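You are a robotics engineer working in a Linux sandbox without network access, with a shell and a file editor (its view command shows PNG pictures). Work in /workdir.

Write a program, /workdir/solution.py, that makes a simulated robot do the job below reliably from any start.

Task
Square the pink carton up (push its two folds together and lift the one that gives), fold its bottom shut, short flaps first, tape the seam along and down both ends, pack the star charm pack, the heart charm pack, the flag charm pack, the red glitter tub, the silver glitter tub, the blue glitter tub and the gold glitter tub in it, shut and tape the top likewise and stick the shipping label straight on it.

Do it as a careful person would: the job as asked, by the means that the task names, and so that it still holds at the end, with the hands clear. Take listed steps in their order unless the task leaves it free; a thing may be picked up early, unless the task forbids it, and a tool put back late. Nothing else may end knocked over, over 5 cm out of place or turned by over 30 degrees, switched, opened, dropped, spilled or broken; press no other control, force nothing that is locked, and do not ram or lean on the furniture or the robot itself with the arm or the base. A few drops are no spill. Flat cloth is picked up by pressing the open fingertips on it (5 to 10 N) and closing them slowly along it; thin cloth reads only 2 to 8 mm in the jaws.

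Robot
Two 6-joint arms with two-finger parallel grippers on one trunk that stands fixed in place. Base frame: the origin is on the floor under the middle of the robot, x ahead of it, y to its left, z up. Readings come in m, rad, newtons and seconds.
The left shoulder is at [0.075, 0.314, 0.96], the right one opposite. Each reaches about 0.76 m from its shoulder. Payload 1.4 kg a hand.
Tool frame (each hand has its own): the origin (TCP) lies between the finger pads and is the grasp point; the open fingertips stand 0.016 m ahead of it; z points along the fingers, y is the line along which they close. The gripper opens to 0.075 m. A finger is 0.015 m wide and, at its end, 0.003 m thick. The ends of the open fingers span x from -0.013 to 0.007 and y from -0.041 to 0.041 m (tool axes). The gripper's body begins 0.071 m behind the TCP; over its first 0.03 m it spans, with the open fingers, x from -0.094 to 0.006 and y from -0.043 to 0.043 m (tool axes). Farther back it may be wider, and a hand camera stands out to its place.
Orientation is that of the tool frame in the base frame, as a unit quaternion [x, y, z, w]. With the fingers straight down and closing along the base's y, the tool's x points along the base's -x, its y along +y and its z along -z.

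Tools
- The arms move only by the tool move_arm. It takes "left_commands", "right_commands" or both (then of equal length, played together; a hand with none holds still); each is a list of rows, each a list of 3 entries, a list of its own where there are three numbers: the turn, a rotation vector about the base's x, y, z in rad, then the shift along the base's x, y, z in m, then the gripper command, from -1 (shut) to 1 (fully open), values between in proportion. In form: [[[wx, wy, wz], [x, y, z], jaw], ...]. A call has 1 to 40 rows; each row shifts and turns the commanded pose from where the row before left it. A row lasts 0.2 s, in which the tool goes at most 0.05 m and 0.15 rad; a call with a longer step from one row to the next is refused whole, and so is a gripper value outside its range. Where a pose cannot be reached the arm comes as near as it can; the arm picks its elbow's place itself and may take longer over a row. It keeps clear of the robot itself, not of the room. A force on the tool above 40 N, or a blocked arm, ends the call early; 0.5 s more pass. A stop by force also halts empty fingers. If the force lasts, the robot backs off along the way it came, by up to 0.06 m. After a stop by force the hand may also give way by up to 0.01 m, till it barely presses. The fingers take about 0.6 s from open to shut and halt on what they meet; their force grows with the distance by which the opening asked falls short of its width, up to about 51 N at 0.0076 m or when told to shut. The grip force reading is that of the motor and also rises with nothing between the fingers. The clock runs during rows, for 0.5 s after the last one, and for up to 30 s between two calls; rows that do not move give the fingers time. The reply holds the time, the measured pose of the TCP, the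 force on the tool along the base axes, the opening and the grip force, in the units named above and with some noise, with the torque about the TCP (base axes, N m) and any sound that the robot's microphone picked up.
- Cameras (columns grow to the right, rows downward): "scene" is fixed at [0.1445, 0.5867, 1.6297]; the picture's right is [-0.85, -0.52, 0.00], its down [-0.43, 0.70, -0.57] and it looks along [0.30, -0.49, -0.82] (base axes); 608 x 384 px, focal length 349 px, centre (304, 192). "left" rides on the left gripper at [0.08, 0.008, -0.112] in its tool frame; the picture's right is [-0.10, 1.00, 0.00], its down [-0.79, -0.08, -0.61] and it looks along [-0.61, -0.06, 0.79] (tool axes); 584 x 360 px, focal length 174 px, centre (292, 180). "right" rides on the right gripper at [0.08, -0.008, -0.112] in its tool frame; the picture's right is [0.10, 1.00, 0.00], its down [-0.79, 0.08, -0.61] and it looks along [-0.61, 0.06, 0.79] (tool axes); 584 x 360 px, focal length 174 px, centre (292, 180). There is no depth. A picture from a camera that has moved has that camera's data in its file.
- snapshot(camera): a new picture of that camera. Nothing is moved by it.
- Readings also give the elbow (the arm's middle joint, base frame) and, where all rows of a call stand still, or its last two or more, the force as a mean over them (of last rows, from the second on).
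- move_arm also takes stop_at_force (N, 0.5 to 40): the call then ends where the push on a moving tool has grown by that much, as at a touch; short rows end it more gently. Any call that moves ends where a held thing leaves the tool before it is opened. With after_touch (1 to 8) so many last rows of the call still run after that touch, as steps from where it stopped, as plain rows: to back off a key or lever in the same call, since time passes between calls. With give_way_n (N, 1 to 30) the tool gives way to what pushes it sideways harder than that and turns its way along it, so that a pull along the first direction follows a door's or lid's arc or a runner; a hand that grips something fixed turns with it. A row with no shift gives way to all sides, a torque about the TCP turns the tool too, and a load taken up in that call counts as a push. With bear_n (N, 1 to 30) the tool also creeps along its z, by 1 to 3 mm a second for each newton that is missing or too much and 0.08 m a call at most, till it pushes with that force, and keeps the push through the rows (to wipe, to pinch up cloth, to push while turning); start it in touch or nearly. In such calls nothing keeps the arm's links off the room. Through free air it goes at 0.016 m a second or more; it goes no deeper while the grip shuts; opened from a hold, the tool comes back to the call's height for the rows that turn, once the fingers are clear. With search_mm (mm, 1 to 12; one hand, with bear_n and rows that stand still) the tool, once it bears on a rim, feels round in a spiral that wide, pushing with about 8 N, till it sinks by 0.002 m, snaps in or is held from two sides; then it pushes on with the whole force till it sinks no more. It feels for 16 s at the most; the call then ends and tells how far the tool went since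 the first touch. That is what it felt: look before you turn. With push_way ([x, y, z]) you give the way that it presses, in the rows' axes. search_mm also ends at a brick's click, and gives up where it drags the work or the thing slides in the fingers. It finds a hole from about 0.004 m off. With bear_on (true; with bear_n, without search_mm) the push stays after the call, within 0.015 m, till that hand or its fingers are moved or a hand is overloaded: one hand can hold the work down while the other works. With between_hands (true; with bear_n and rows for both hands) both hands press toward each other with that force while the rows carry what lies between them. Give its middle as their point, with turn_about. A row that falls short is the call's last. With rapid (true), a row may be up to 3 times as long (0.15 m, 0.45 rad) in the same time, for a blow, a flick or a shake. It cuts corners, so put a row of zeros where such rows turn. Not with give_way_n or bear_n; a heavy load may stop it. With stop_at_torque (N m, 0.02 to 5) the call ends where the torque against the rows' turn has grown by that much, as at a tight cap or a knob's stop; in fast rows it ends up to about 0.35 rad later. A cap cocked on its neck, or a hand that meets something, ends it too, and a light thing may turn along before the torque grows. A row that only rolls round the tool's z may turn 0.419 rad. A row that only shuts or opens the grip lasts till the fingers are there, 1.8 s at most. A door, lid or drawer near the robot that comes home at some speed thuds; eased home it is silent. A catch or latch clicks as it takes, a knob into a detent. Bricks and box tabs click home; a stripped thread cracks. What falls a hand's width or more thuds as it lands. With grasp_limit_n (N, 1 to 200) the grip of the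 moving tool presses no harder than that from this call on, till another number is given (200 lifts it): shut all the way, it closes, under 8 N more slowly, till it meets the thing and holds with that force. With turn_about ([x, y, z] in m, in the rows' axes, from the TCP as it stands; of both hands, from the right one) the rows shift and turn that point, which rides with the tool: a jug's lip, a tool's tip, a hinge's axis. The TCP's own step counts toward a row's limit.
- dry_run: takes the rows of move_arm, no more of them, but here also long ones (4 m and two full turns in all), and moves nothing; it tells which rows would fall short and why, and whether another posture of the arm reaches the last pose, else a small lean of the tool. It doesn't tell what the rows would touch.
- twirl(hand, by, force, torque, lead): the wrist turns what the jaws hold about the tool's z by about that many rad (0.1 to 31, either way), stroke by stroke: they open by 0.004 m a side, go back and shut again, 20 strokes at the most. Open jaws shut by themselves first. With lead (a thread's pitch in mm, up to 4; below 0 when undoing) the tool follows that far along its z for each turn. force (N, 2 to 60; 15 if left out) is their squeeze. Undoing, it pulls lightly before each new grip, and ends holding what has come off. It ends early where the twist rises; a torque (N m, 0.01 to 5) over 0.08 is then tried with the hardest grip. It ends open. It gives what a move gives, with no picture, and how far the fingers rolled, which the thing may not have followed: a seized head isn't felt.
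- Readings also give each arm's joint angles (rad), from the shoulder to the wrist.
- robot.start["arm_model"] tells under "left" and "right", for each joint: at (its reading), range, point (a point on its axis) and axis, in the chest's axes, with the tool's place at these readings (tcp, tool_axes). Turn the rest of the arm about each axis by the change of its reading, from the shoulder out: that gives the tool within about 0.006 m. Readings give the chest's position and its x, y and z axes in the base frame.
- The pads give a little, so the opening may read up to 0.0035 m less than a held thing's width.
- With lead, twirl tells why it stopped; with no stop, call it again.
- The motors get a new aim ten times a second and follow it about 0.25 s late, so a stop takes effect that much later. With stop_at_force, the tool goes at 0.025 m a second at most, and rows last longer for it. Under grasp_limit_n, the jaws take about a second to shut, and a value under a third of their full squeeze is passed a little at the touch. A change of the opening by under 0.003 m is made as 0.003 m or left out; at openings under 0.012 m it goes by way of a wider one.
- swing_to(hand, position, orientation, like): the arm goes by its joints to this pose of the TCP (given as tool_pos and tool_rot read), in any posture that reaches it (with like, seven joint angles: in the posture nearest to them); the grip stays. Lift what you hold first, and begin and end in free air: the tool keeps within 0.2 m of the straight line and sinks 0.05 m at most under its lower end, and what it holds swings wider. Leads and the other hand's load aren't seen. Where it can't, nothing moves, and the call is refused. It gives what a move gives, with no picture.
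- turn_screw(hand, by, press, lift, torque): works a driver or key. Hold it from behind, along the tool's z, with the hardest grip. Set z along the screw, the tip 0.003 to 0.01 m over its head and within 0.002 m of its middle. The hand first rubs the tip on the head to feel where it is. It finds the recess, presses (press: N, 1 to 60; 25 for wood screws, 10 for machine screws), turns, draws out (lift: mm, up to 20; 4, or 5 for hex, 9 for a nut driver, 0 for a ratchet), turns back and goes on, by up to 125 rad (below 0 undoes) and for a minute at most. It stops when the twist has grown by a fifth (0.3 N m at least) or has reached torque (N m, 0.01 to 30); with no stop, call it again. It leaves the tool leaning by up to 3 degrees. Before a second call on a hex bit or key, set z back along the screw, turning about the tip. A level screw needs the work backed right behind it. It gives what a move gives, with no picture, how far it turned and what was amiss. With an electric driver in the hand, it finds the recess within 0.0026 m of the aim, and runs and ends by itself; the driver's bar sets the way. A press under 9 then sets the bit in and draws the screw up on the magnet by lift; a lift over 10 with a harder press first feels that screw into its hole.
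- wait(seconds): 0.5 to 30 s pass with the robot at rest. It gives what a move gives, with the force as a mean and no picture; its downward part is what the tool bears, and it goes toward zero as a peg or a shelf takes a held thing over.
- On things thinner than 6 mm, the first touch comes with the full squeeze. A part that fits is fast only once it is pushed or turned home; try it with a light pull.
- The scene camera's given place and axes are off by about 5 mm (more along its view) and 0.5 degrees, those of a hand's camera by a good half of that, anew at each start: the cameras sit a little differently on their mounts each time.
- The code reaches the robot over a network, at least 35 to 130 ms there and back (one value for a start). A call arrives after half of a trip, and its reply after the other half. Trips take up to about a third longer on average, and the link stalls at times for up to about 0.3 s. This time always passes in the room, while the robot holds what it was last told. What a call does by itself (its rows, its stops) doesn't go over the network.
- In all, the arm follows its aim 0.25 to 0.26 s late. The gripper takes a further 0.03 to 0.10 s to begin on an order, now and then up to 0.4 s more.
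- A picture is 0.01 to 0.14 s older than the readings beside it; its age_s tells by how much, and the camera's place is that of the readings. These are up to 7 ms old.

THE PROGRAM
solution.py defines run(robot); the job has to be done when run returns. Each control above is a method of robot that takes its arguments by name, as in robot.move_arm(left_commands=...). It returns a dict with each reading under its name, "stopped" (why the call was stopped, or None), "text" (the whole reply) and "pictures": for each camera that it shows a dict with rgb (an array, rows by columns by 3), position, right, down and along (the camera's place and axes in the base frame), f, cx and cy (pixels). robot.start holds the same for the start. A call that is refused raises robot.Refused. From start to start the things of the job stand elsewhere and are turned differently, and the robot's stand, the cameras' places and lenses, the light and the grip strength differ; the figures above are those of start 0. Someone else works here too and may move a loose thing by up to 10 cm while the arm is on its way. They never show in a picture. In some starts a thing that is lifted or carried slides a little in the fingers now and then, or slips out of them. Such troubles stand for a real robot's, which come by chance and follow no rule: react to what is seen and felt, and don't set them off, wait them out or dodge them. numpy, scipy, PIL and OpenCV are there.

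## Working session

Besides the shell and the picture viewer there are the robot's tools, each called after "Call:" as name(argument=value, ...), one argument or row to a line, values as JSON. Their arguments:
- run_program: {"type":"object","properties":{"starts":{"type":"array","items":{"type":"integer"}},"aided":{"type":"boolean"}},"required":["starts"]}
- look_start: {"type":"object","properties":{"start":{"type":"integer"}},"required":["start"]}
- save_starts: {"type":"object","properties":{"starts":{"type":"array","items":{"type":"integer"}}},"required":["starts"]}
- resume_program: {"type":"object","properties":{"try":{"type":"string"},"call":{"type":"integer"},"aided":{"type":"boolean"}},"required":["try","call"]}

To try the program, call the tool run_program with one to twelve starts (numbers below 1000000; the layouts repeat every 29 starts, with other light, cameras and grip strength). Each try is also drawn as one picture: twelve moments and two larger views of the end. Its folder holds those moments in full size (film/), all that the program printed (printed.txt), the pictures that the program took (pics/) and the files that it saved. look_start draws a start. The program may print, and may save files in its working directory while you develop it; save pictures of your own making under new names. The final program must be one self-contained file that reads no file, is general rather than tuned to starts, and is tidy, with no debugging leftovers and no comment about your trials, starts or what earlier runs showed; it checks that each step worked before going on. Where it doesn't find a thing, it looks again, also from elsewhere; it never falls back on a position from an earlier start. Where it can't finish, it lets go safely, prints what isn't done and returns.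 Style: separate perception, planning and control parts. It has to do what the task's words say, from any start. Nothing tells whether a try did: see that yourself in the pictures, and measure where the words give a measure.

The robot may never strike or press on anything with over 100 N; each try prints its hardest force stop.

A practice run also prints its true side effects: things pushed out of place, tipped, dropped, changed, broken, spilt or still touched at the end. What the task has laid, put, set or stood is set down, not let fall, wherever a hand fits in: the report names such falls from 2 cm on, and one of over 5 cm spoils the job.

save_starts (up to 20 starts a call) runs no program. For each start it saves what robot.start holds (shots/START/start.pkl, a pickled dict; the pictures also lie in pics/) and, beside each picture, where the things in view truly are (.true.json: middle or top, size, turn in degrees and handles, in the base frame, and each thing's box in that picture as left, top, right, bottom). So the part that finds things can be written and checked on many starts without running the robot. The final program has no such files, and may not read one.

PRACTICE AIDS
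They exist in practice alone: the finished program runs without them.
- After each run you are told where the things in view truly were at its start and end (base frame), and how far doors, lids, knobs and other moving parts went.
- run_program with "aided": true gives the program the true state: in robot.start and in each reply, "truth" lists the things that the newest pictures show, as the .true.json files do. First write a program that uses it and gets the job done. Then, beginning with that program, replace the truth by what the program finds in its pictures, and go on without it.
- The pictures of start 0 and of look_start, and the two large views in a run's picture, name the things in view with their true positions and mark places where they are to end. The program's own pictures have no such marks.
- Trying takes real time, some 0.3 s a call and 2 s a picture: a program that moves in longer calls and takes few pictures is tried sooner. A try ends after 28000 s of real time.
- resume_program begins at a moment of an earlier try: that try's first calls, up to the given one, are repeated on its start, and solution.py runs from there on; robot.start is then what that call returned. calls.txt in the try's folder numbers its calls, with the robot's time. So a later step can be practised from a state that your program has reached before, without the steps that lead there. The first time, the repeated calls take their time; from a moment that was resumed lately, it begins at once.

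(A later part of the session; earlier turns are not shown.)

```bash
cd /workdir; cat prog/b_things.py prog/i_carry.py
```

```text
from a_geometry import *

# ---------------------------------------------------------------------------------------------------------------------
# Models of the robot's hands and of the things of the job
# ---------------------------------------------------------------------------------------------------------------------

TIP = vec(0.0, 0.0, 0.016)
TIP_CORNERS = block((-0.008, -0.003, 0.016), (0.007, 0.003, 0.016))[::2]
HAND_BALLS = np.array([*((x, y, -0.08, 0.027) for x in (-0.074, -0.016) for y in (-0.026, 0.026)), (-0.044, 0.0, -0.105, 0.045),
                       (-0.044, 0.0, -0.14, 0.043), (0.03, 0.0, -0.125, 0.022), (0.085, 0.0, -0.12, 0.028)])
FINGER_BALLS = np.array([(-0.002, -0.002, 0.009, 0.008), (-0.008, -0.005, -0.008, 0.014), (-0.02, -0.004, -0.03, 0.023),
                         (-0.047, 0.001, -0.052, 0.02)])


def balls(hand, q, opening, load=()):
    """Spheres (x, y, z, radius) that wrap a forearm, its hand and what it carries."""
    _, elbow, pitch, centre, T = ARMS[hand].links(q)
    fingers = [(FINGER_BALLS + [0, opening / 2, 0, 0]) * [1, side, 1, 1] for side in (1, -1)]
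    local = np.vstack([HAND_BALLS, *fingers, np.reshape(load, (-1, 4))])
    arm = [[*(elbow + s * (pitch - elbow)), 0.045] for s in np.linspace(0, 1, 5)] + [[*centre, 0.045]]
    return np.vstack([np.column_stack([apply(T, local[:, :3]), local[:, 3]]), arm])


def finger_parts(opening):
    """The two fingers as a camera sees them, each in two convex pieces, in the tool's frame."""
    def section(depth, thickness):
        return block((-0.008 - 0.93 * depth, 0.0006, 0.016 - depth), (0.004, thickness, 0.016 - depth))[::2]

    tip, middle, root = section(0, 0.003), section(0.025, 0.0077), section(0.062, 0.023)
    return [(np.vstack(ends) + Y * opening / 2) * [1, side, 1] for side in (1, -1) for ends in ((tip, middle), (middle, root))]


def hand_parts(opening):
    roots = [block((-0.07, opening / 2, -0.072), (0.0, opening / 2 + 0.024, -0.046)) * [1, side, 1] for side in (1, -1)]
    body = [block((-0.094, -0.05, -0.095), (-0.004, 0.05, -0.062)), block((-0.075, -0.03, -0.15), (-0.01, 0.03, -0.09))]
    return finger_parts(opening) + roots + body


class Solid:
    """A box-shaped obstacle between two corners given in a frame."""

    def __init__(self, T, low, high):
        self.pose, self.back, self.low, self.high = T, inv(T), np.array(low, float), np.array(high, float)

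    def corners(self):
        return apply(self.pose, block(self.low, self.high))

    def distance(self, points):
        p = apply(self.back, points)
        beyond = np.maximum(self.low - p, p - self.high)
        return np.linalg.norm(np.maximum(beyond, 0), axis=-1) + np.minimum(beyond.max(-1), 0)


LONG, SHORT, WALL, FLAP, BOARD, SLOT = 0.22, 0.15, 0.102, 0.076, 0.0037, 0.003
SIDES = ("left", "right", "near", "far")


@dataclass(frozen=True)
class Carton:
    """The carton. Its frame lies in the rim of the end being worked on, x along the long walls, z out of that end.

    Standing, that end is up and `place` is under its middle; lying, it faces the robot at a yaw of -90 and `place`
    is the middle of the lower wall. `lean` is how far the short walls are from square, nearly 90 when it is flat.
    """

    place: tuple
    yaw: float
    lean: float = 0.0
    standing: bool = True
    floored: bool = False
    flaps: tuple = (0.0, 0.0, 0.0, 0.0)

    def folded(self, **angles):
        return replace(self, flaps=tuple(angles.get(side, angle) for side, angle in zip(SIDES, self.flaps)))

    def angle(self, side):
        return self.flaps[SIDES.index(side)]

    def loose(self):
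        """The flaps that are in sight and free to spring."""
        if not self.standing or min(self.flaps) > 80:
            return ()
        return HANDS if min(self.angle("near"), self.angle("far")) > 80 else SIDES

    def across(self):
        return vec(sin(self.lean), cos(self.lean), 0)

    def depth(self):
        return WALL + (BOARD / 2 if self.floored else FLAP)

    def frame(self):
        if self.standing:
            return upright(self.place, self.yaw, TABLE + self.depth())
        lower = upright(self.place, self.yaw, TABLE + BOARD) @ frame(R=rot(X, 90))
        return lower @ frame(self.across() * SHORT / 2 + Z * WALL / 2)

    def hinge(self, side):
        """The frame of a wall's upper hinge in the carton's own: y out of the wall, z along the open flap."""
        sign = 1 if side in ("left", "far") else -1
        if side in ("left", "right"):
            return frame(sign * (self.across() * SHORT / 2 + BOARD / 2 * Y), axes(Z, y=sign * Y))
        normal = sign * np.cross(self.across(), Z)
        return frame(sign * LONG / 2 * X + BOARD / 2 * normal - 0.004 * Z, axes(Z, y=normal))

    def flap(self, side, angle=None):
        """The frame of a flap folded inward by an angle: y out of its outer face, z from its hinge to its edge."""
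        return self.frame() @ self.hinge(side) @ frame(R=rot(X, self.angle(side) if angle is None else angle))

    def parts(self):
        """The corners of the walls, of the flaps at the working end and of those at the other, four of each."""
        walls, upper, lower, whole = [], [], [], self.frame()
        for side, angle in zip(SIDES, self.flaps):
            hinge = whole @ self.hinge(side)
            half, height = (LONG / 2, WALL) if side in ("left", "right") else (SHORT / 2, WALL - 0.008)
            flap = block((SLOT - half, -BOARD / 2, 0), (half - SLOT, BOARD / 2, FLAP))
            walls.append(apply(hinge, block((-half, -BOARD / 2, -height), (half, BOARD / 2, 0))))
            upper.append(apply(hinge @ frame(R=rot(X, angle)), flap))
            lower.append(apply(hinge @ frame(-height * Z, rot(X, 90 if self.floored else 180)), flap))
        return walls + upper + lower

    def upper_face(self):
        """The faces that are up while the carton lies flat."""
        return [part[[2, 3, 6, 7]] for part in self.parts()[::2]]

    def solid(self):
        """A box round the carton; a little wider where it stands open, as a hand may catch under a flap."""
        points = apply(inv(self.frame()), np.vstack(self.parts()))
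        margin = vec(0.012, 0.012, 0) * (min(self.flaps) < -20)
        return Solid(self.frame(), points.min(0) - margin, points.max(0) + margin)


def disc(u, v):
    return np.hypot(u, v)


def square(u, v):
    return np.maximum(abs(u), abs(v))


def oblong(u, v):
    return np.maximum(abs(u) - 0.015, abs(v))


@dataclass(frozen=True)
class Kind:
    """A thing that is known by its top: its height, half its width, and rings (from, to, colour) round its middle."""

    name: str
    height: float
    half: float
    shape: object
    zones: tuple
    symmetry: float = 0.0


def pack(name, ground, emblem):
    zones = (-1, 0.008, emblem), (0.018, 0.0235, ground), (0.0235, 0.0265, "edge"), (0.027, 0.032, "not " + ground)
    return Kind(name + " charm pack", 0.026, 0.025, square, zones, 90.0)


def tub(name, lid):
    zones = (0.009, 0.015, lid), (0.017, 0.02, "pale"), (0.019, 0.022, "edge"), (0.023, 0.028, "not pale")
    return Kind(name + " glitter tub", 0.036, 0.02, disc, zones + ((0.021, 0.026, "not " + lid),))


GOODS = (pack("star", "teal", "pale"), pack("heart", "cream", "red"), pack("flag", "charcoal", "red"),
         tub("red", "red"), tub("silver", "white"), tub("blue", "blue"), tub("gold", "yellow"))
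LABEL = Kind("shipping label", 0.075, 0.045, oblong,
             ((-1, 0.022, "pale"), (0.025, 0.029, "white"), (0.0285, 0.0315, "edge"), (0.032, 0.038, "not pale")), 180.0)
ROLL = Kind("tape roll", 0.053, 0.051, disc, ((0.01, 0.027, "blue"), (0.036, 0.048, "orange"), (0.049, 0.053, "edge")))


@dataclass(frozen=True)
class Thing:
    kind: Kind
    place: np.ndarray
    yaw: float = 0.0

    def solid(self):
        half = self.kind.half
        return Solid(upright(self.place, self.yaw), (-half, -half, 0), (half, half, self.kind.height))


def feeder(label):
    """The box that holds the label out toward the robot, and the label's free end."""
    T = upright(label.place, wrap(label.yaw, 180))
    return [Solid(T, (-0.022, -0.053, 0), (0.1, 0.053, LABEL.height)), Solid(T, (-0.046, -0.031, 0.068), (0, 0.031, 0.08))]


class Gun:
    """The tape gun in its own frame: x from the handle toward the roller, z along the roll's axis, up as it lies."""

    HEIGHT, WEIGHT, WIDTH = TABLE + 0.029, 3.6, 0.023
    HUB, ROLLER, BALANCE, HANDLE_Y = vec(0.038, 0.01, 0), vec(0.1435, -0.0525, 0), vec(0.03, 0, 0), -0.017
    BALLS = np.array([(0.036, 0.0115, 0, 0.058), (0.135, -0.045, 0, 0.034), (0.09, -0.02, 0, 0.04),
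                      *[(x, -0.017, 0, 0.02) for x in (-0.05, -0.08, -0.11, -0.14)]])
    ROLL, CORE = drum(HUB, 0.054, -0.027, 0.023), drum(HUB, 0.0365, 0.0225, 0.023)
    HANDLE = np.vstack([block((-0.152, -0.017 - y, -z), (-0.024, -0.017 + y, z)) for y, z in ((0.011, 0.01), (0.005, 0.016))])

    @classmethod
    def parts(cls, G):
        return {"orange": [apply(G, cls.ROLL)], "blue": [apply(G, cls.CORE), apply(G, cls.HANDLE)]}

    @classmethod
    def spheres(cls, G):
        return np.column_stack([apply(G, cls.BALLS[:, :3]), cls.BALLS[:, 3]])

    @staticmethod
    def solids(G):
        return [Solid(G, (-0.016, -0.04, -0.029), (0.088, 0.063, 0.029)), Solid(G, (0.08, -0.063, -0.029), (0.154, 0, 0.029)),
                Solid(G, (-0.153, -0.029, -0.029), (0.0, -0.005, 0.017))]
from h_eyes import *

# ---------------------------------------------------------------------------------------------------------------------
# Control: taking things up and setting them down
# ---------------------------------------------------------------------------------------------------------------------


class Worker:
    """What all the skills share: the arms, the cameras and what is known of the table."""

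    def __init__(self, rig, eyes):
        self.rig, self.eyes = rig, eyes

    @property
    def scene(self):
        return self.eyes.scene

    def go(self, goals, jaw=None):
        self.rig.travel(goals, self.scene.solids(), jaw)
        self.rig.correct(*goals)

    def descend(self, hand, T):
        self.rig.track({hand: blend(T, hover(T), 0.35)}, speed=0.15)
        self.rig.track({hand: shifted(T, 0.005 * Z)}, speed=0.06)
        self.rig.move({hand: T}, speed=0.04)

    def grip(self, hand, jaw, low, high, what):
        self.rig.move({hand: jaw}, hold=3)
        expect(low < self.rig.opening(hand) < high, f"the {hand} hand missed {what}")

    def let_go(self, hand, jaw, away):
        self.rig.hands[hand].carry()
        self.rig.relax(hand)
        self.rig.move({hand: jaw}, hold=2)
        self.rig.move({hand: away}, speed=0.15)

    def back_off(self, keep):
        """Draws both hands back from their work; fingers that grip something open first, but for those that are to keep it."""
        rig = self.rig
        rig.slacken()
        for hand in HANDS:
            if hand not in keep and jaw_for(rig.opening(hand) - 0.001) > rig.hands[hand].jaw:
                rig.move({hand: jaw_for(rig.opening(hand) + 0.02)}, hold=2)
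        top = TABLE + 0.1 if self.scene is None else self.scene.carton.solid().corners()[:, 2].max() + 0.04
        rig.move({hand: retreat(hand, rig.aim(hand), top) for hand in HANDS}, speed=0.08)


class Porter(Worker):
    """Carries the goods about. `burden` is the hand, the thing as it stood and the grasp, while one is held."""

    burden = None

    def take(self, hand, kind, choose):
        """Lifts a thing in the grasp that choose(thing) gives; returns the thing as it stood, and the grasp."""
        for _ in range(4):
            thing = self.scene.goods[kind]
            T, value = choose(thing)
            expect(value > BRUSHING, f"the {kind.name} can't be reached")
            self.go({hand: hover(T)}, jaw_for(opening_for(thing)))
            seen = self.eyes.thing(hand, thing)
            if seen is None:
                self.eyes.goods([kind])
                continue
            self.scene.goods[kind] = seen
            if np.linalg.norm(seen.place - thing.place) < 0.015 and abs(seen.yaw - thing.yaw) < 12:
                break
        else:
            raise Trouble(f"the {kind.name} is not where it was seen")
        T = upright(seen.place, seen.yaw) @ inv(upright(thing.place, thing.yaw)) @ T
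        self.descend(hand, T)
        width = 2 * kind.half
        self.grip(hand, jaw_for(width - 0.0055), width - 0.0045, width + 0.005, f"the {kind.name}")
        self.rig.hands[hand].carry([(0, 0, 0.002, 1.3 * kind.half)], 0.3)
        self.burden = hand, self.scene.goods.pop(kind), T
        self.rig.move({hand: blend(T, hover(T), 0.7)}, speed=0.15)
        return seen, T

    def holds(self):
        hand, thing, _ = self.burden
        return self.rig.opening(hand) > 2 * thing.kind.half - 0.0045

    def unload(self):
        """Makes sure that the thing is still in the fingers as these are about to let it go."""
        hand, thing, _ = self.burden
        expect(self.holds(), f"the {thing.kind.name} has slipped out")
        self.rig.hands[hand].carry()
        self.burden = None

    def set_down(self, hand, thing, T):
        self.go({hand: blend(T, hover(T), 0.7)})
        self.descend(hand, T)
        self.unload()
        self.scene.goods[thing.kind] = thing
        self.let_go(hand, jaw_for(opening_for(thing)), hover(T))
        seen = self.eyes.thing(hand, thing)
        if seen is None:
            self.eyes.goods([thing.kind])
        else:
            self.scene.goods[thing.kind] = seen

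    def take_stock(self):
        """The hands that still hold a thing. One that has slipped out over the open carton has dropped into it."""
        if self.burden and not self.holds():
            (hand, thing, _), carton = self.burden, self.scene.carton
            self.rig.hands[hand].carry()
            self.burden = None
            if carton.floored and (abs(apply(inv(carton.frame()), self.rig.pose(hand)[:3, 3])[:2]) < vec(LONG, SHORT) / 2).all():
                self.scene.packed += (thing.kind,)
        return [self.burden[0]] if self.burden else []

    def reach_for(self, kind, keep_out, nested):
        """The hand that can take a thing, once any other goods that hinder it are out of the way; else None."""
        scene, thing = self.scene, self.scene.goods[kind]
        for without in ([kind], GOODS)[:2 - nested]:
            options = {hand: best_grasp(hand, thing, scene.solids("table", *without)) for hand in HANDS}
            hand = "left" if options["left"][1] > 0.35 else max(HANDS, key=lambda name: options[name][1])
            if options[hand][1] > (BRUSHING if without is GOODS else 0):
                break
        else:
            return None
        if without is GOODS:
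            needed = swept(hand, [options[hand][0]], opening_for(thing))
            for other in list(scene.goods.values()):
                if other.kind != kind and clearance(footprint(other), needed) < 0:
                    self.shift(other.kind, other.place, keep_out + needed, nested=True)
        return hand if best_grasp(hand, thing, scene.solids("table", kind))[1] > BRUSHING else None

    def shift(self, kind, wanted, keep_out, fits=lambda thing: 1.0, nested=False):
        """Sets a thing down on the table as near as can be to the place wanted; tells whether any place fitted."""
        scene, hand = self.scene, self.reach_for(kind, keep_out, nested)
        thing, solids = scene.goods[kind], scene.solids("table", kind)
        places = free_places(thing, scene, wanted, keep_out)
        if hand is None or best_release(hand, thing, best_grasp(hand, thing, solids)[0], places, solids, fits)[0] is None:
            return False
        self.go({OTHER[hand]: REST[OTHER[hand]]})
        thing, T = self.take(hand, kind, lambda thing: best_grasp(hand, thing, scene.solids("table", kind)))
        there, release = best_release(hand, thing, T, places, solids, fits)
        self.set_down(hand, *((thing, T) if there is None else (there, release)))
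        return True

    def put_by(self, kind, keep_out):
        """Sets a thing down behind the handover, where it is easily got at later."""
        return self.shift(kind, self.scene.handover() + [0.13, 0.05], keep_out, partial(access, scene=self.scene))

    def clear(self, keep_out, *but):
        """Moves the goods out of the given solids, the leftmost first; tells whether all could be."""
        for _ in range(2 * len(GOODS)):
            inside = [thing for thing in self.scene.goods.values() if thing.kind not in but and clearance(footprint(thing), keep_out) < 0]
            if not any(self.put_by(thing.kind, keep_out) for thing in sorted(inside, key=lambda thing: -thing.place[1])):
                break
        return not inside

    def hand_over(self, kind, keep_out, fits):
        """Clears the handover and sets a thing down there, in two goes if one grasp won't do."""
        spot = self.scene.handover()
        self.clear(keep_out + [Solid(upright(spot, 0), (-0.1, -0.08, 0), (0.065, 0.07, 0.1))], kind)
        if not self.shift(kind, spot, keep_out, fits) and self.shift(kind, spot, keep_out):
            self.shift(kind, spot, keep_out, fits)

    def make_room(self, keep_out):
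        """Moves the goods out of the way, and also those that the standing carton would cut off."""
        scene = self.scene
        if scene.missing():
            self.eyes.goods(scene.missing())
        expect(self.clear(keep_out), "the goods stay in the way")
        for kind in GOODS:
            if access(scene.goods[kind], scene) < 0.1 and not self.put_by(kind, keep_out):
                self.hand_over(kind, keep_out, partial(access, scene=scene))


class Gunner(Worker):
    """Handles the tape gun with the right hand.

    `held` is the tool's pose in the gun's frame; `berth` is where the gun was last taken up, `home` where it first was.
    """

    held = berth = home = first_hold = first_look = None

    def way_to(self, *poses):
        return max((15, 28, 0, 42, 51), key=lambda pitch: min(gun_merit(G, pitch, self.scene) for G in poses))

    def take(self, way):
        scene, grip = self.scene, gun_grip(way)
        for _ in range(4):
            before = scene.gun
            self.go({"right": hover(before @ grip)}, jaw_for(0.06))
            seen, fit = fit_gun([self.eyes.view("right")], before)
            if fit.agreement < 0.5:
                self.eyes.gun()
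                continue
            scene.gun = seen
            if gap(seen, before)[0] < 0.015:
                break
        else:
            raise Trouble("the tape gun is not where it was seen")
        self.descend("right", seen @ grip)
        self.grip("right", SHUT, Gun.WIDTH - 0.006, Gun.WIDTH + 0.005, "the tape gun")
        self.hold(shifted(grip, (inv(seen) @ self.rig.pose("right") - grip)[:3, 3] * [1, 0, 1]))
        scene.gun, self.berth, self.first_hold = None, seen, self.held
        self.home = seen if self.home is None else self.home
        self.first_look = self.look()
        self.rig.move({"right": shifted(seen @ grip, 0.04 * Z)}, speed=0.1)

    def hold(self, held, share=1.0):
        self.held = held
        self.rig.hands["right"].carry(Gun.spheres(inv(held)), share * Gun.WEIGHT, *apply(inv(held), [Gun.BALANCE, Gun.ROLLER]))

    def take_for_taping(self, keep_out):
        """Takes the gun up the other way round, after turning it on the table if it doesn't lie handily for that."""
        scene = self.scene
        if gun_merit(scene.gun, "taping", scene) < 0.3:
            berth = gun_berth(scene, self.way_to(scene.gun), True, keep_out)
            expect(berth is not None, "there is no room to turn the tape gun")
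            self.carry_to(berth)
        self.take("taping")

    def holds(self):
        return self.rig.opening("right") > Gun.WIDTH - 0.006

    def take_stock(self):
        """The hands that still hold the gun."""
        if self.held is not None and not self.holds():
            self.rig.hands["right"].carry()
            self.held = None
        return [] if self.held is None else ["right"]

    def look(self):
        """The tool's pose in the gun's frame, as the hand's own camera makes it out."""
        expect(self.holds(), "the tape gun has slipped out")
        view = self.eyes.view("right")
        T = view.pose @ inv(self.rig.hands["right"].bias.mount)
        G, fit = fit_gun([view], T @ inv(self.first_hold), held=True)
        return inv(G) @ T if fit.agreement > 0.4 else None

    def gauge(self):
        """Sees how far the gun has slid in the fingers since they shut."""
        now = self.look()
        if now is not None and self.first_look is not None:
            self.hold(self.first_hold @ inv(self.first_look) @ now)

    def put(self, G):
        T = G @ self.held
        self.go({"right": shifted(T, 0.04 * Z)})
        self.rig.track({"right": shifted(T, 0.012 * Z)}, speed=0.08)
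        self.hold(self.held, 0.4)
        self.rig.move({"right": T}, speed=0.03, hold=1)
        self.hold(self.held, 0.0)
        self.rig.relax("right")
        self.rig.move({"right": T})
        self.held, self.scene.gun = None, G
        self.let_go("right", jaw_for(0.06), hover(T))
        seen, fit = fit_gun([self.eyes.view("right")], G)
        if fit.agreement < 0.5:
            self.eyes.gun()
        else:
            self.scene.gun = seen

    def carry_to(self, G):
        self.take(self.way_to(self.scene.gun, G))
        self.put(G)

    def put_back(self):
        for _ in range(3):
            distance, angle = gap(self.scene.gun, self.home)
            if distance < 0.02 and angle < np.radians(12):
                return
            self.carry_to(self.home)
        raise Trouble("the tape gun is not back in its place")

    def make_room(self, keep_out):
        """Lays the gun out of the way; if it can be done, so that it is ready for taping."""
        scene = self.scene
        if clearance(Gun.spheres(scene.gun), keep_out) < 0:
            way = self.way_to(scene.gun)
            berth = gun_berth(scene, way, True, keep_out)
            berth = gun_berth(scene, way, False, keep_out) if berth is None else berth
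            expect(berth is not None, "there is no room for the tape gun")
            self.carry_to(berth)
```

```bash
cd /workdir; cat prog/f_poses.py
```

```text
from e_routes import *

# ---------------------------------------------------------------------------------------------------------------------
# Planning: where the hands look from, and where things are put
# ---------------------------------------------------------------------------------------------------------------------

REST = {hand: frame((0.3, 0.42 * SIDE[hand], 0.98), pointing(0, 20)) for hand in HANDS}
# Joint values that show the flat carton under widely different turns of each wrist joint.
CALIBRATION = {"left": [(0.72, -0.03, 2.58, -0.67, 1.26, -1.58), (0.38, -0.25, 2.28, 0.17, 0.86, -0.66),
                        (0.14, 0.72, 1.28, 1.02, 0.6, 0.34), (1.02, 0.94, 1.03, 0.26, 1.57, 1.59),
                        (0.5, 0.13, 2.58, -0.6, 1.26, 1.69), (1.03, 0.69, 0.9, 1.17, 2.18, 0.06),
                        (1.14, 1.27, 0.67, 0.06, 2.15, -0.92)],
               "right": [(-0.32, 0.02, 2.58, -0.75, 1.69, -1.56), (-0.66, 0.07, 2.07, 0.48, 1.0, -0.82),
                         (-0.91, 0.63, 1.66, 0.93, 0.44, -0.46), (-0.12, 0.66, 1.41, 1.22, 1.03, 0.39),
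                         (1.06, 0.61, 1.61, 0.93, 2.56, -0.74), (0.86, 0.36, 1.88, 0.77, 2.56, 1.1),
                         (0.6, 0.0, 2.57, -0.64, 1.84, 1.56)]}
OVER_GOODS = [frame((x, 0.12, z), pointing(0, pitch)) for x, z, pitch in ((0.32, 0.92, 0), (0.46, 0.92, 12), (0.56, 0.93, 26))]
OVER_GUN = [frame((x, -0.56, 0.95), pointing(-20, pitch)) for x, pitch in ((0.36, 8), (0.5, 24))]
UNSURVEYED = FURNITURE + [Solid(frame(), (0.2, -1, 0), (1, 1, 0.83)), Solid(frame(), (0.6, -0.6, 0), (1, 0.1, 1.05))]
HOVER = 0.07 * Z
BRUSHING = -0.6
ACROSS, PACKING, SLANT = -85.0, -78.0, -40.0


@dataclass
class Scene:
    """What is known of the table. `goods` holds what stands on it; `gun` is None while it is in the hand.

    `becoming` holds the other shapes that the carton may have while it is being worked on.
    """

    carton: Carton
    goods: dict
    gun: np.ndarray
    label: Thing
    front: float
    clutter: list
    side: float = 0.28
    packed: tuple = ()
    becoming: tuple = ()

    def solids(self, *without):
        """All obstacles but the named ones."""
        named = {"table": [TABLE_TOP], "carton": [self.carton.solid()], "gun": [] if self.gun is None else Gun.solids(self.gun)}
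        named.update((kind, [thing.solid()]) for kind, thing in self.goods.items())
        return STAND + self.clutter + [solid for name in named if name not in without for solid in named[name]]

    def bench(self):
        """The place, within reach of both hands, at which the carton is worked on."""
        return vec(np.clip(self.front + 0.17, 0.445, 0.5), -0.165)

    def handover(self):
        """The place beside the carton at which the left hand sets goods down for the right one."""
        return vec(max(0.38, self.front + 0.06), 0.085)

    def working_room(self):
        """What the carton sweeps as it is turned round and over."""
        return [Solid(upright(self.bench(), 0), (-x, -y, 0), (x, y, 0.2)) for x, y in ((0.15, 0.13), (0.09, 0.165))]

    def missing(self):
        return [kind for kind in GOODS if kind not in self.goods and kind not in self.packed]


def room(hand, *poses):
    return min(ARMS[hand].solve(T)[1] for T in poses)


def spheres_at(hand, T, opening, load=()):
    return balls(hand, ARMS[hand].solve(T)[0], opening, load)


def swept(hand, poses, opening):
    """Boxes round those parts of a hand that come down among the things on the table."""
    low = [ball for T in poses for ball in spheres_at(hand, T, opening) if ball[2] - ball[3] < TABLE + 0.075]
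    return [Solid(frame(ball[:3]), -ball[3] - vec(0, 0, 0.012), (ball[3], ball[3], 0.1)) for ball in low]


def merit(hand, poses, solids, opening, enough=0.012):
    """How comfortable poses are: 1 when they are well within reach and clear of the solids, under 0 when they are not.

    Down to BRUSHING, only the generous wrapping of the hand is in the way, not the hand itself.
    """
    reach = room(hand, *poses) / 0.25 - 0.2
    if reach < 0:
        return reach - 10
    free = min(clearance(spheres_at(hand, T, opening), solids) for T in poses) / enough + 0.4
    return min(reach, 1) * min(free, 1) if free > 0 else free


def eye(target, distance, R):
    """The pose in which a hand's camera sees a point from a distance, clear of its own fingers."""
    return frame(np.asarray(target) - R @ (vec(0.08, 0, -0.112) + distance * vec(-sin(12), 0, cos(12))), R)


def vantage(hand, carton, solids):
    """A pose from which a hand sees the whole carton from its own side."""
    target = np.vstack(carton.parts()).mean(0)
    options = [eye(target, distance, pointing(-SIDE[hand] * yaw, pitch))
               for distance in (0.38, 0.42, 0.34) for pitch in (35, 45, 25) for yaw in (60, 50, 70, 40)]
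    return max(options, key=lambda T: merit(hand, [T], solids, 0.075, 0.06))


def over_carton(hand, carton, solids):
    """A pose from which a hand sees the floor of the open carton."""
    options = [eye(vec(*carton.place, TABLE), distance, pointing(-SIDE[hand] * yaw, pitch))
               for distance in (0.38, 0.35) for pitch in (5, 12, 20) for yaw in (12, 40, 70)]
    return max(options, key=lambda T: merit(hand, [T], solids, 0.075))


def retreat(hand, T, top):
    """Poses that take a hand back from where it works, and up to a height if it reaches that."""
    back = shifted(backed(T, 0.025), 0.015 * Z)
    rise = np.clip(top - back[2, 3], 0.03, 0.2)
    options = [shifted(backed(back, farther), share * rise * Z) for share in (1, 0.6, 0.3) for farther in (0, 0.04)]
    return [pose for pose in (back, next((pose for pose in options if room(hand, pose) > 0.05), back)) if room(hand, pose) > 0] or [T]


def opening_for(thing):
    return min(2 * thing.kind.half + 0.024, 0.075)


def hover(T):
    """Above a grasp, and for a slanting one somewhat nearer."""
    return shifted(T, HOVER - 0.02 * T[:3, 2] * [1, 1, 0])


def comfort(hand, thing, T, solids):
    return merit(hand, [T, hover(T)], solids, opening_for(thing))


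def best_grasp(hand, thing, solids):
    """The most comfortable way to take a thing from above by two opposite sides, and its merit.

    Far things are taken with the hand slanting, nearer than by their middle, and if need be a little askew.
    """
    yaws = sorted(wrap(thing.yaw + np.arange(0, 360, thing.kind.symmetry or 15)), key=lambda yaw: abs(yaw + 25 * SIDE[hand]))
    best = -np.inf, None
    for pitch, askew, worth in ((12, 0, 1), (0, 0, 1), (24, 0, 1), (-15, 0, 1), (36, 0, 0.95), (44, 0, 0.9), (50, 0, 0.8),
                                (50, 12, 0.5), (50, -12, 0.5)):
        short = (thing.kind.half - 0.016) * (pitch > 45)
        for yaw in yaws:
            if best[0] < worth:
                T = upright(thing.place, yaw + askew) @ frame((-short, 0, 0.0225), pointing(0, pitch))
                value = comfort(hand, thing, T, solids)
                best = max(best, (min(value, value * worth), T), key=lambda option: option[0])
    return best[::-1]


def best_release(hand, thing, grasp, places, solids, fits):
    """Where among the places a thing held in a grasp is best set down: the thing as it then stands, and the pose."""
    held, best = inv(upright(thing.place, thing.yaw)) @ grasp, (0.0, None, None)
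    for rank, place in enumerate(places):
        worth = 1 - 0.5 * rank / len(places)
        for turn in (0, 15, -15, 30, -30, 45, -45, 60, -60):
            there, T = Thing(thing.kind, place, thing.yaw + turn), upright(place, thing.yaw + turn) @ held
            if best[0] < worth and (value := worth * comfort(hand, there, T, solids)) > best[0]:
                best = max(best, (value * fits(there), there, T), key=lambda option: option[0])
    return best[1:]


def stowing_grasp(thing, solids):
    """The best grasp in which the right hand leans over a thing nearly as it has to inside the carton, and its merit."""
    best = -np.inf, None
    for slack, worth in ((0, 1), (6, 0.8), (-6, 0.8), (11, 0.5), (-11, 0.5)):
        for yaw in thing.yaw + np.arange(0, 360, thing.kind.symmetry or 15):
            if best[0] < worth:
                T = upright(thing.place, yaw) @ frame(Stowage.grip(thing.kind) * Z, pointing(0, slack - Stowage.SLOTS[thing.kind][3]))
                value = comfort("right", thing, T, solids)
                best = max(best, (min(value, value * worth), T), key=lambda option: option[0])
    return best[::-1]


def access(thing, scene):
    """The merit with which a thing can be taken once the carton stands open for packing."""
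    solids = STAND + scene.clutter + [Carton(scene.bench(), PACKING, floored=True).folded(near=-27, far=-27).solid()]
    value = best_grasp("left", thing, solids)[1]
    return value if value > 0.3 else max(value, stowing_grasp(thing, solids)[1])


def footprint(thing):
    return np.array([[*thing.place, TABLE + 0.02, thing.kind.half * (1.3 if thing.kind.symmetry else 1)]])


def free_places(thing, scene, wanted, keep_out):
    """Places on the table with room round them, from the nearest to the one wanted on."""
    places = grid((scene.front + 0.06, -0.1), (scene.front + 0.37, scene.side - 0.045), TABLE + 0.02, 0.015).reshape(-1, 3)
    size = footprint(thing)[0, 3]
    free = np.min([solid.distance(places) for solid in scene.solids("table", thing.kind)], 0) - size
    allowed = np.min([solid.distance(places) for solid in keep_out], 0) > size + 0.008
    cost = np.linalg.norm(places[:, :2] - wanted, axis=1) + 10 * (0.03 - free).clip(0)
    return [places[k, :2] for k in np.argsort(cost) if allowed[k] and free[k] > 0.01][:80]


def gun_grip(way):
    """The tool in the gun's frame: for carrying with a given pitch, or for taping with the camera over the roll."""
    return frame((-0.055, Gun.HANDLE_Y, -0.006), pointing(180, -28) if way == "taping" else pointing(0, way))


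def gun_merit(G, way, scene):
    T = G @ gun_grip(way)
    return merit("right", [T, hover(T)], scene.solids("table", "gun"), 0.06)


def gun_berth(scene, way, taping, keep_out):
    """A place to which the gun can be carried in a grip, out of the way, and if asked for, be taken up for taping."""
    solids, best = scene.solids("table", "gun") + keep_out, (0.1, None)
    dispenser = Solid(upright((scene.front + 0.27, scene.gun[1, 3] - 0.15), 0), (0, -1, 0), (1, 0, 0.1))
    for x, y, yaw in itertools.product(np.arange(0.03, 0.2, 0.02), np.arange(-0.8, -0.42, 0.02), range(-10, 60, 5)):
        G = upright((scene.front + x, y), yaw, Gun.HEIGHT) @ inv(frame(gun_grip(0)[:3, 3] * [1, 1, 0]))
        if room("right", G @ gun_grip("taping" if taping else way)) > 0.2:
            value = min(clearance(Gun.spheres(G), solids + [dispenser]) / 0.03, 1 - 0.3 * gap(G, scene.gun)[0])
            if value > best[0]:
                value *= min(gun_merit(G, grip, scene) for grip in (way, "taping")[:1 + taping])
                best = (value, G) if value > best[0] else best
    return best[1]


# ---------------------------------------------------------------------------------------------------------------------
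# Planning: the hands on the carton
# ---------------------------------------------------------------------------------------------------------------------


def fingertip(p, R, at=(0.0, 0.0)):
    """The pose that brings a point of the fingertips' end to p."""
    return frame(p, R) @ frame(-TIP - vec(*at, 0))


def touching(p, normal, R):
    """The pose in which the shut fingertips touch a surface at p."""
    return fingertip(p - min((TIP_CORNERS - TIP) @ R.T @ normal) * normal, R)


class Folds:
    """Poses at the two folds of the lying carton, by y and z across it; the right fingers cradle theirs as it rises."""

    LEFT, RIGHT, CRADLE, ARM = LONG / 2 + 0.002, -LONG / 2 - SHORT - 0.002, 0.05, SHORT + 0.002

    def __init__(self, carton):
        self.frame = upright(carton.place, carton.yaw + 90)
        self.across, self.hinge = self.frame[:3, 1], vec(-LONG / 2, 0.003)
        self.x, self.pitch, self.ease = np.interp(carton.place[0], [0.35, 0.5], [0.03, -0.02]), 20.0, 0.0
        while self.pitch < 40 and room("left", shifted(self.left(), HOVER)) < 0.25:
            self.pitch += 2
        while self.ease < 1.2 and room("right", shifted(self.right(), HOVER), self.lifting(60)[0]) < 0.12:
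            self.ease += 0.1

    def left(self):
        """The left fingertip on the table beside its fold."""
        return self.frame @ fingertip((self.x, self.LEFT + 0.01, 0), pointing(15, self.pitch, -38), (0.007, -0.003))

    def right(self, y=RIGHT - 0.012, z=0.005, angle=0.0):
        """The corner of the right hand's lower finger at a point: to begin with, as high as the notch in the fold."""
        risen = ramp(angle, 25, 75)
        R = pointing((12 - 8 * self.ease) * (1 - risen), 25 + 2 * self.ease - 10 * risen * (1 - self.ease), self.roll(angle))
        return self.frame @ fingertip((self.x, y, z), R, (-0.008, -self.CRADLE / 2))

    def roll(self, angle):
        return np.interp(angle, [20, 60, 90, 145], vec(35, 45, 45, 20) - self.ease * vec(9, 7, 0, 0))

    def room(self):
        """What the two hands take up beside the folds."""
        return swept("left", [self.left(), shifted(self.left(), 0.02 * self.across)], 0) + \
            swept("right", [self.right(), shifted(self.right(), -0.02 * self.across)], self.CRADLE)

    def feel(self, T):
        """Takes the place of the hinge from the pose in which the right finger touches its fold."""
        fold = apply(inv(self.frame) @ T, TIP + [-0.008, -self.CRADLE / 2, 0])[1:]
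        self.hinge = fold + self.ARM * vec(cos(2), -sin(2))

    def lifting(self, angle, out=0.0):
        """The right hand's pose and push when its wall stands at an angle to the table."""
        fold = self.hinge + self.ARM * vec(-cos(angle), sin(angle))
        risen, roll = ramp(angle, 25, 75), self.roll(angle)
        depth = risen * self.CRADLE / 2 / np.tan(np.radians(max(angle, 90) / 2)) - out
        p = fold + depth * vec(sin(roll), -cos(roll)) - ramp(angle, 60, 90) * self.CRADLE / 2 * vec(cos(roll), sin(roll))
        way = unit(vec(0, *(self.hinge + [LONG, 0] - fold)) if angle <= 100 else vec(0, 0.3, -1))
        return self.right(*p, angle), self.frame[:3, :3] @ way * np.interp(angle, [12, 30, 60, 100, 110], [20, 10, 4, 4, 6])


FLAP_GRIP = frame((-0.055, 0, 0), axes(X, y=-Z))


def upper_flap_grip(carton):
    """Poses in which the right hand takes the near flap of the lying carton's upper wall and bends it up."""
    edge = apply(carton.flap("left"), (0, 0, FLAP))
    R = rot(Z, carton.yaw + 90) @ rot(Y, 50) @ FLAP_GRIP[:3, :3]
    around = frame(edge + 0.018 * R[:, 2] - 0.02 * R[:, 1], R)
    return backed(around, 0.06), around, frame(edge + 0.02 * R[:, 2] + rot(Z, carton.yaw + 90) @ vec(0.012, 0, 0.05), R)


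def standing_grip(carton, flare, inward, rise):
    """The hand on that same flap, now the standing carton's right one."""
    hinge = carton.frame() @ frame((0, inward - SHORT / 2 - BOARD / 2, 0.003 + rise))
    return hinge @ frame(R=rot(Z, -90) @ rot(Y, 90 + flare)) @ FLAP_GRIP


def partway(carton, goal, s):
    return replace(carton, place=carton.place + s * (goal.place - carton.place), yaw=carton.yaw + s * (goal.yaw - carton.yaw))


def apart(carton, other):
    return np.linalg.norm(carton.place - other.place) > 0.01 or abs(carton.yaw - other.yaw) > 3


def squaring_place(scene):
    """The flat carton, slid as little as gives the hands room at its folds and at its near flap."""
    usual = replace(scene.carton, place=vec(max(0.43, scene.front + 0.15), -0.2), yaw=-90.0)
    for share, margin in ((0, 0.0), (0.5, 0.015), (0.75, 0.015)):
        carton = partway(scene.carton, usual, share)
        left = spheres_at("left", Folds(carton).left(), 0)
        right = np.vstack([spheres_at("right", T, 0.075) for T in upper_flap_grip(replace(carton, lean=6.0))])
        if min(clearance(left, STAND + scene.clutter), clearance(right, STAND) - 0.02) > margin:
            return carton
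    return usual


def sliding(carton, hand, height=0.0):
    """A hand's shut fingertips on the flat carton, toward its own side."""
    def pose(pitch, height):
        point = apply(upright(carton.place, carton.yaw + 90), (-0.015, 0.145 * SIDE[hand] - SHORT / 2, 2 * BOARD + height))
        return touching(point, Z, pointing(-40 * SIDE[hand], pitch))

    return pose(least_pitch(hand, lambda pitch: pose(pitch, 0.06), 20 if hand == "left" else 5), height)


def hinge_axes(carton, side):
    """A wall's outward normal, and the direction along it that leads away from the robot."""
    F = carton.flap(side, 0)
    return F[:3, 1], F[:3, 0] * np.sign(F[0, 0])


def on_flap(carton, side, angle, R, reach, along, out=0.0):
    """The shut fingertips on a flap's outer face, so far from its hinge and so far along it."""
    F = carton.flap(side, angle)
    return touching(apply(F, (0, BOARD / 2 + out, reach)) + along * hinge_axes(carton, side)[1], F[:3, 1], R)


def ramping(carton, side, angle, out=0.0):
    """The sloping flank of the right hand's shut fingers on the edge of a short flap: it bears down on it steeply."""
    normal, along = hinge_axes(carton, side)
    R = axes(-Z + 0.36 * (along + normal), x=normal - 0.25 * along * (side == "near"))
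    F, flank = carton.flap(side, angle), R @ vec(-sin(43), 0, -cos(43))
    up = flank / np.linalg.norm(flank - (flank @ along) * along) if flank @ F[:3, 1] < 0 else F[:3, 2]
    lift = BOARD / 2 + out + max(0, -0.015 * R[:, 0] @ F[:3, 1])
    return fingertip(apply(F, (0, lift, FLAP - 0.001)) - 0.011 * up, R, (-0.008, 0))


def overbending(carton, hand, angle, out=0.0):
    """A hand's shut fingertips on the short flap at its own side; the hand leans further where it has far to reach."""
    side, lean, forward, offset = ("near", 0.65, 0.53, 0.025) if hand == "left" else ("far", 0.47, 0.32, 0.01)
    normal, along = hinge_axes(carton, side)
    skew = 0.3 if hand == "left" else 0.55 * ramp(angle, 85, 10) * carton.floored
    for ease in np.arange(0, 0.5, 0.02):
        R = axes(-Z - (lean + ease * ramp(angle, 130, 70)) * normal + (forward + ease) * along, x=normal - skew * along)
        T = on_flap(carton, side, angle, R, 0.065, offset, out)
        if room(hand, T) > 0.25:
            break
    return T


def between_flaps(carton, height, across=-0.025, lean=22):
    """The right hand's fingertips in the gap between the short flaps, opening toward them."""
    return carton.frame() @ fingertip((0, across, height), axes(vec(0, sin(lean), -cos(lean)), x=-Y))


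def flap_grip(carton, angle, off=0.0):
    """The left hand gripping the long flap at its side by the near end."""
    F, along = carton.flap("left", angle), carton.frame()[:3, 0]
    z = sin(66) * along - cos(66) * F[:3, 2]
    return frame(apply(F, (0.05 + off) * Z) - (0.088 + 0.3 * off) * along, axes(z, x=-along))


def flap_push(carton, side, angle, rest):
    """The force that holds a long flap at an angle against the spring of its crease."""
    return -carton.flap(side, angle)[:3, 1] * np.clip(0.17 * (angle - rest), 0, 0.06 * max(angle, 0) + 1.2)


def least_pitch(hand, pose, lowest, enough=0.22):
    """The least pitch, from the lowest on, at which a hand has room in pose(pitch)."""
    return next((pitch for pitch in np.arange(lowest, lowest + 24, 1.5) if room(hand, pose(pitch)) > enough), lowest + 24)


def pressing(carton, side, angle, out=0.0):
    """A hand's shut fingertips on the long flap at its own side."""
    def pose(pitch):
        R = pointing(carton.yaw - 25, pitch) if side == "left" else pointing(carton.yaw + 15, pitch, np.interp(angle, [0, 90], [42, 35]))
        return on_flap(carton, side, angle, R, np.interp(angle, [40, 90], [0.063, 0.055]), -0.02, out)

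    return pose(least_pitch(side, pose, np.interp(angle, [35, 90], [52, 40]) if side == "left" else 20))


def astride(carton, angle, height=0.0):
    """The left hand's pose and opening when its fingertips bear on both long flaps near their near ends."""
    span = SHORT + BOARD * (1 + cos(angle))
    opening = min(0.075, span - 2 * 0.057 * sin(angle))
    reach = min(FLAP, (span - opening) / 2 / sin(angle))

    def pose(pitch):
        return carton.frame() @ fingertip((-0.075, 0, reach * cos(angle) + BOARD / 2 + height), pointing(-8, pitch), (0.007, 0))

    return pose(least_pitch("left", pose, 37)), opening


def steadying(carton, height=0.0):
    """The left hand's shut fingertips on the shut end, beside the tape's way."""
    def pose(pitch):
        return carton.frame() @ touching(vec(-0.025, 0.055, BOARD / 2 + height), Z, pointing(-43, pitch, 0, -47))

    return pose(least_pitch("left", pose, 47))


class Seam:
    """The roller's way up the far wall, along the seam and down the near wall.

    A station is (along, height, the gun's tilt, the slope of the surface, the share of the force), in the carton's frame.
    The roller is drawn over the near edge without force, since the soft wrist would snap off it.
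    """

    END, TOP, TAIL = LONG / 2 + BOARD + 0.01, BOARD / 2 + 0.01, -0.054
    READY, START = (END + 0.045, 0.0, 74, 90, 0), (END, TAIL, 76, 90, 1)
    RISE = [(END, -0.028, 74, 90, 1), (END, -0.006, 72, 90, 1), (END - 0.003, TOP - 0.005, 71, 45, 1),
            (END - 0.02, TOP, 70, 0, 1), (0.07, TOP, 70, 0, 1), (0.04, TOP, 68, 0, 1)]
    RUN = [(0.0, TOP, 58, 0, 1), (-0.04, TOP, 47, 0, 1), (-0.075, TOP, 39, 0, 1), (-0.106, TOP, 36, 0, 1)]
    FALL = [(0.004 - END, TOP, 36, 0, 0.25), (-0.004 - END, TOP - 0.005, 36, -45, 0), (-0.003 - END, -0.005, 36, -90, 0),
            (-END, -0.005, 36, -90, 1), (-END, -0.03, 38, -90, 1), (-END, TAIL, 40, -90, 1)]
    CUT = [(-LONG / 2 - BOARD - 0.01, -0.054, tilt, -90, 1) for tilt in (50, 58, 65, 72)]

    def __init__(self, carton):
        self.frame = carton.frame()

    def normal(self, station):
        return self.frame[:3, :3] @ vec(sin(station[3]), 0, cos(station[3]))

    def gun(self, station, out=0.0):
        G = self.frame @ frame((station[0], 0, station[1]), rot(Y, station[2]) @ rot(X, 90)) @ frame(-Gun.ROLLER)
        return shifted(G, out * self.normal(station))

    def miss(self, station, G):
        """How far the roller of a gun is from a station."""
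        return apply(G, Gun.ROLLER) - apply(self.gun(station), Gun.ROLLER)

    def feel(self, station, G):
        """Shifts the way to where the roller has met the surface, unless that is too far off to be the carton."""
        miss = self.miss(station, G) @ self.normal(station)
        if abs(miss) < 0.025:
            self.frame = shifted(self.frame, miss * self.normal(station))


class Pinch:
    """Both hands' shut fingertips on opposite walls of the carton that stands bottom up: on its sides or on its ends.

    On the ends the tips lie on with their whole edge, whose friction is enough to tilt the lifted carton.
    """

    CARRIED = 46.0

    def __init__(self, ends):
        self.ends = ends
        self.normals = {hand: SIDE[hand] * (-X if ends else Y) for hand in HANDS}
        middle, half = (vec(0, -0.004, -0.038), LONG / 2) if ends else (vec(-0.055, 0, -0.02), SHORT / 2)
        self.middle, self.half = middle, half + BOARD

    def facing(self, hand, yaw, tilt):
        if self.ends:
            lean = 42 if hand == "left" else np.interp(yaw, [-85, -55], [38, 27])
            return pointing(yaw + 90, np.interp(tilt, [0, self.CARRIED, 90], [58, 58 - self.CARRIED, 28]), -SIDE[hand] * lean)
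        if hand == "left":
            return pointing(yaw, 55, np.interp(yaw, [-58, -20], [-17, -38]), -45)
        return pointing(yaw, np.interp(yaw, [-58, -20], [-10, 25]), 32, 20)

    def poses(self, carton, out=0.0, tilt=0.0, lift=0.0):
        """The hands' poses and outward normals, with the carton tilted away from the robot on its farther lower edge."""
        edge = frame((0, SHORT / 2 + BOARD, -carton.depth()))
        F = shifted(carton.frame() @ edge @ frame(R=rot(X, -tilt)) @ inv(edge), lift * Z)
        return {hand: (touching(apply(F, self.middle + (self.half + out) * normal), F[:3, :3] @ normal,
                                self.facing(hand, carton.yaw, tilt)), F[:3, :3] @ normal) for hand, normal in self.normals.items()}


def flaring(carton, hand, angle, off=0.0):
    """A hand's shut fingertips on the inner face of the short flap at its own side, and the push that bends it out."""
    side = "near" if hand == "left" else "far"

    def pose(pitch, F):
        point = apply(F, (0, -BOARD / 2 - off, 0.06)) - 0.01 * hinge_axes(carton, side)[1]
        return touching(point, -F[:3, 1], pointing(carton.yaw + 90 - 25 * (hand == "left"), pitch))

    pitch = least_pitch(hand, lambda pitch: shifted(pose(pitch, carton.flap(side, 15)), 0.045 * Z), 27 if hand == "left" else 15)
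    F = carton.flap(side, angle)
    return pose(pitch, F), F[:3, 1] * (0 if off else 1 - 0.06 * angle)


class Stowage:
    """How the goods lie in the carton, in one layer, and how the right hand gets them there between the walls.

    A slot is (x, y, yaw, the hand's lean along the carton, its lean across it), in the carton's frame.
    """

    SLOTS = dict(zip(GOODS, [(-0.067, 0.034, -10, 22, 14), (0.068, 0.031, 12, 18, 14), (0.001, 0.033, 12, 5, 14),
                             (-0.083, -0.023, 0, 22, 0), (0.083, -0.023, 0, 22, 0), (-0.034, -0.022, 0, 15, 0),
                             (0.034, -0.021, 0, 8, 2)]))
    FLOOR = 2 * BOARD

    @staticmethod
    def grip(kind):
        return 0.025 if kind.symmetry else 0.029

    @classmethod
    def way(cls, carton, kind):
        """Poses from above the flaps down to where the thing is let go."""
        x, y, yaw, lean, roll = cls.SLOTS[kind]
        stations = ((0.8 * x, 0, 0.19), 14), ((0.85 * x, 0.3 * y, 0.09), max(roll, 5)), ((x, 0.9 * y, 0.045), roll), ((x, y, 0.006), roll)
        floor = upright(carton.place, carton.yaw, TABLE + cls.FLOOR + cls.grip(kind))
        return [floor @ frame(p, rot(Z, yaw) @ rot(X, across) @ pointing(180 * (x > 0), -lean)) for p, across in stations]


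class Sticker:
    """The label in the left fingers, which pinch its free end, askew if the carton or the reach asks for that.

    Poses are given in the frame of the label as it lies on the feeder, or as it is to lie beside the carton's seam.
    """

    def __init__(self, scene):
        self.feeder = upright(scene.label.place, wrap(scene.label.yaw, 180), TABLE + LABEL.height)
        solids = [solid for solid in scene.solids() if solid.distance(self.feeder[:3, 3]) > 0.01]
        self.merit = -np.inf
        for askew, dip in itertools.product((-15, -30, -45, -60), (16, 22, 28)):
            T = self.feeder @ self.pinch(dip, askew=askew)
            value = merit("left", [T, backed(T, 0.04)], solids, 0.03)
            if value > self.merit + 0.05:
                self.merit, self.askew, self.dip = value, askew, dip

    @staticmethod
    def place(carton):
        return carton.frame() @ frame((-0.005, 0.037, BOARD / 2))

    def pinch(self, dip, forward=0.0, up=0.0, askew=None):
        R = rot(Y, dip) @ pointing(self.askew if askew is None else askew, 90, 0, 90)
        return fingertip((forward - 0.034, 0, up), R)

    def peeling(self):
        return [self.feeder @ self.pinch(*at) for at in ((self.dip + 6, 0.001, 0.018), (32, 0.006, 0.045), (32, 0.006, 0.085))]

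    def laying(self, carton):
        """From above the carton down to where the far part of the label lies on it."""
        return [self.place(carton) @ self.pinch(*at) for at in ((28, 0.009, 0.085), (28, 0.009, 0.045), (24, 0.004, 0.022), (22, 0.001, 0.009))]

    @classmethod
    def pinning(cls, carton, height=0.0):
        """The right hand's shut fingertips on the label's far half."""
        def pose(pitch, height):
            return cls.place(carton) @ touching(vec(0.018, 0, height), Z, pointing(70, pitch))

        return pose(least_pitch("right", lambda pitch: pose(pitch, 0.09), 22), height)

    @classmethod
    def stroking(cls, carton, along, height=0.0):
        """The left hand's fingertips side by side on the label."""
        def pose(pitch, along, height):
            return cls.place(carton) @ fingertip((along, 0, height), pointing(0, pitch), (0.007, 0))

        return pose(least_pitch("left", lambda pitch: pose(pitch, 0.04, 0.03), 37), along, height)

    @staticmethod
    def anchoring(carton, height=0.0):
        """The right hand's shut fingertips on the other flap, where they keep the carton from being dragged along."""
        return carton.frame() @ touching(vec(0.0, -0.045, BOARD / 2 + height), Z, pointing(15, 15, 32))
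```

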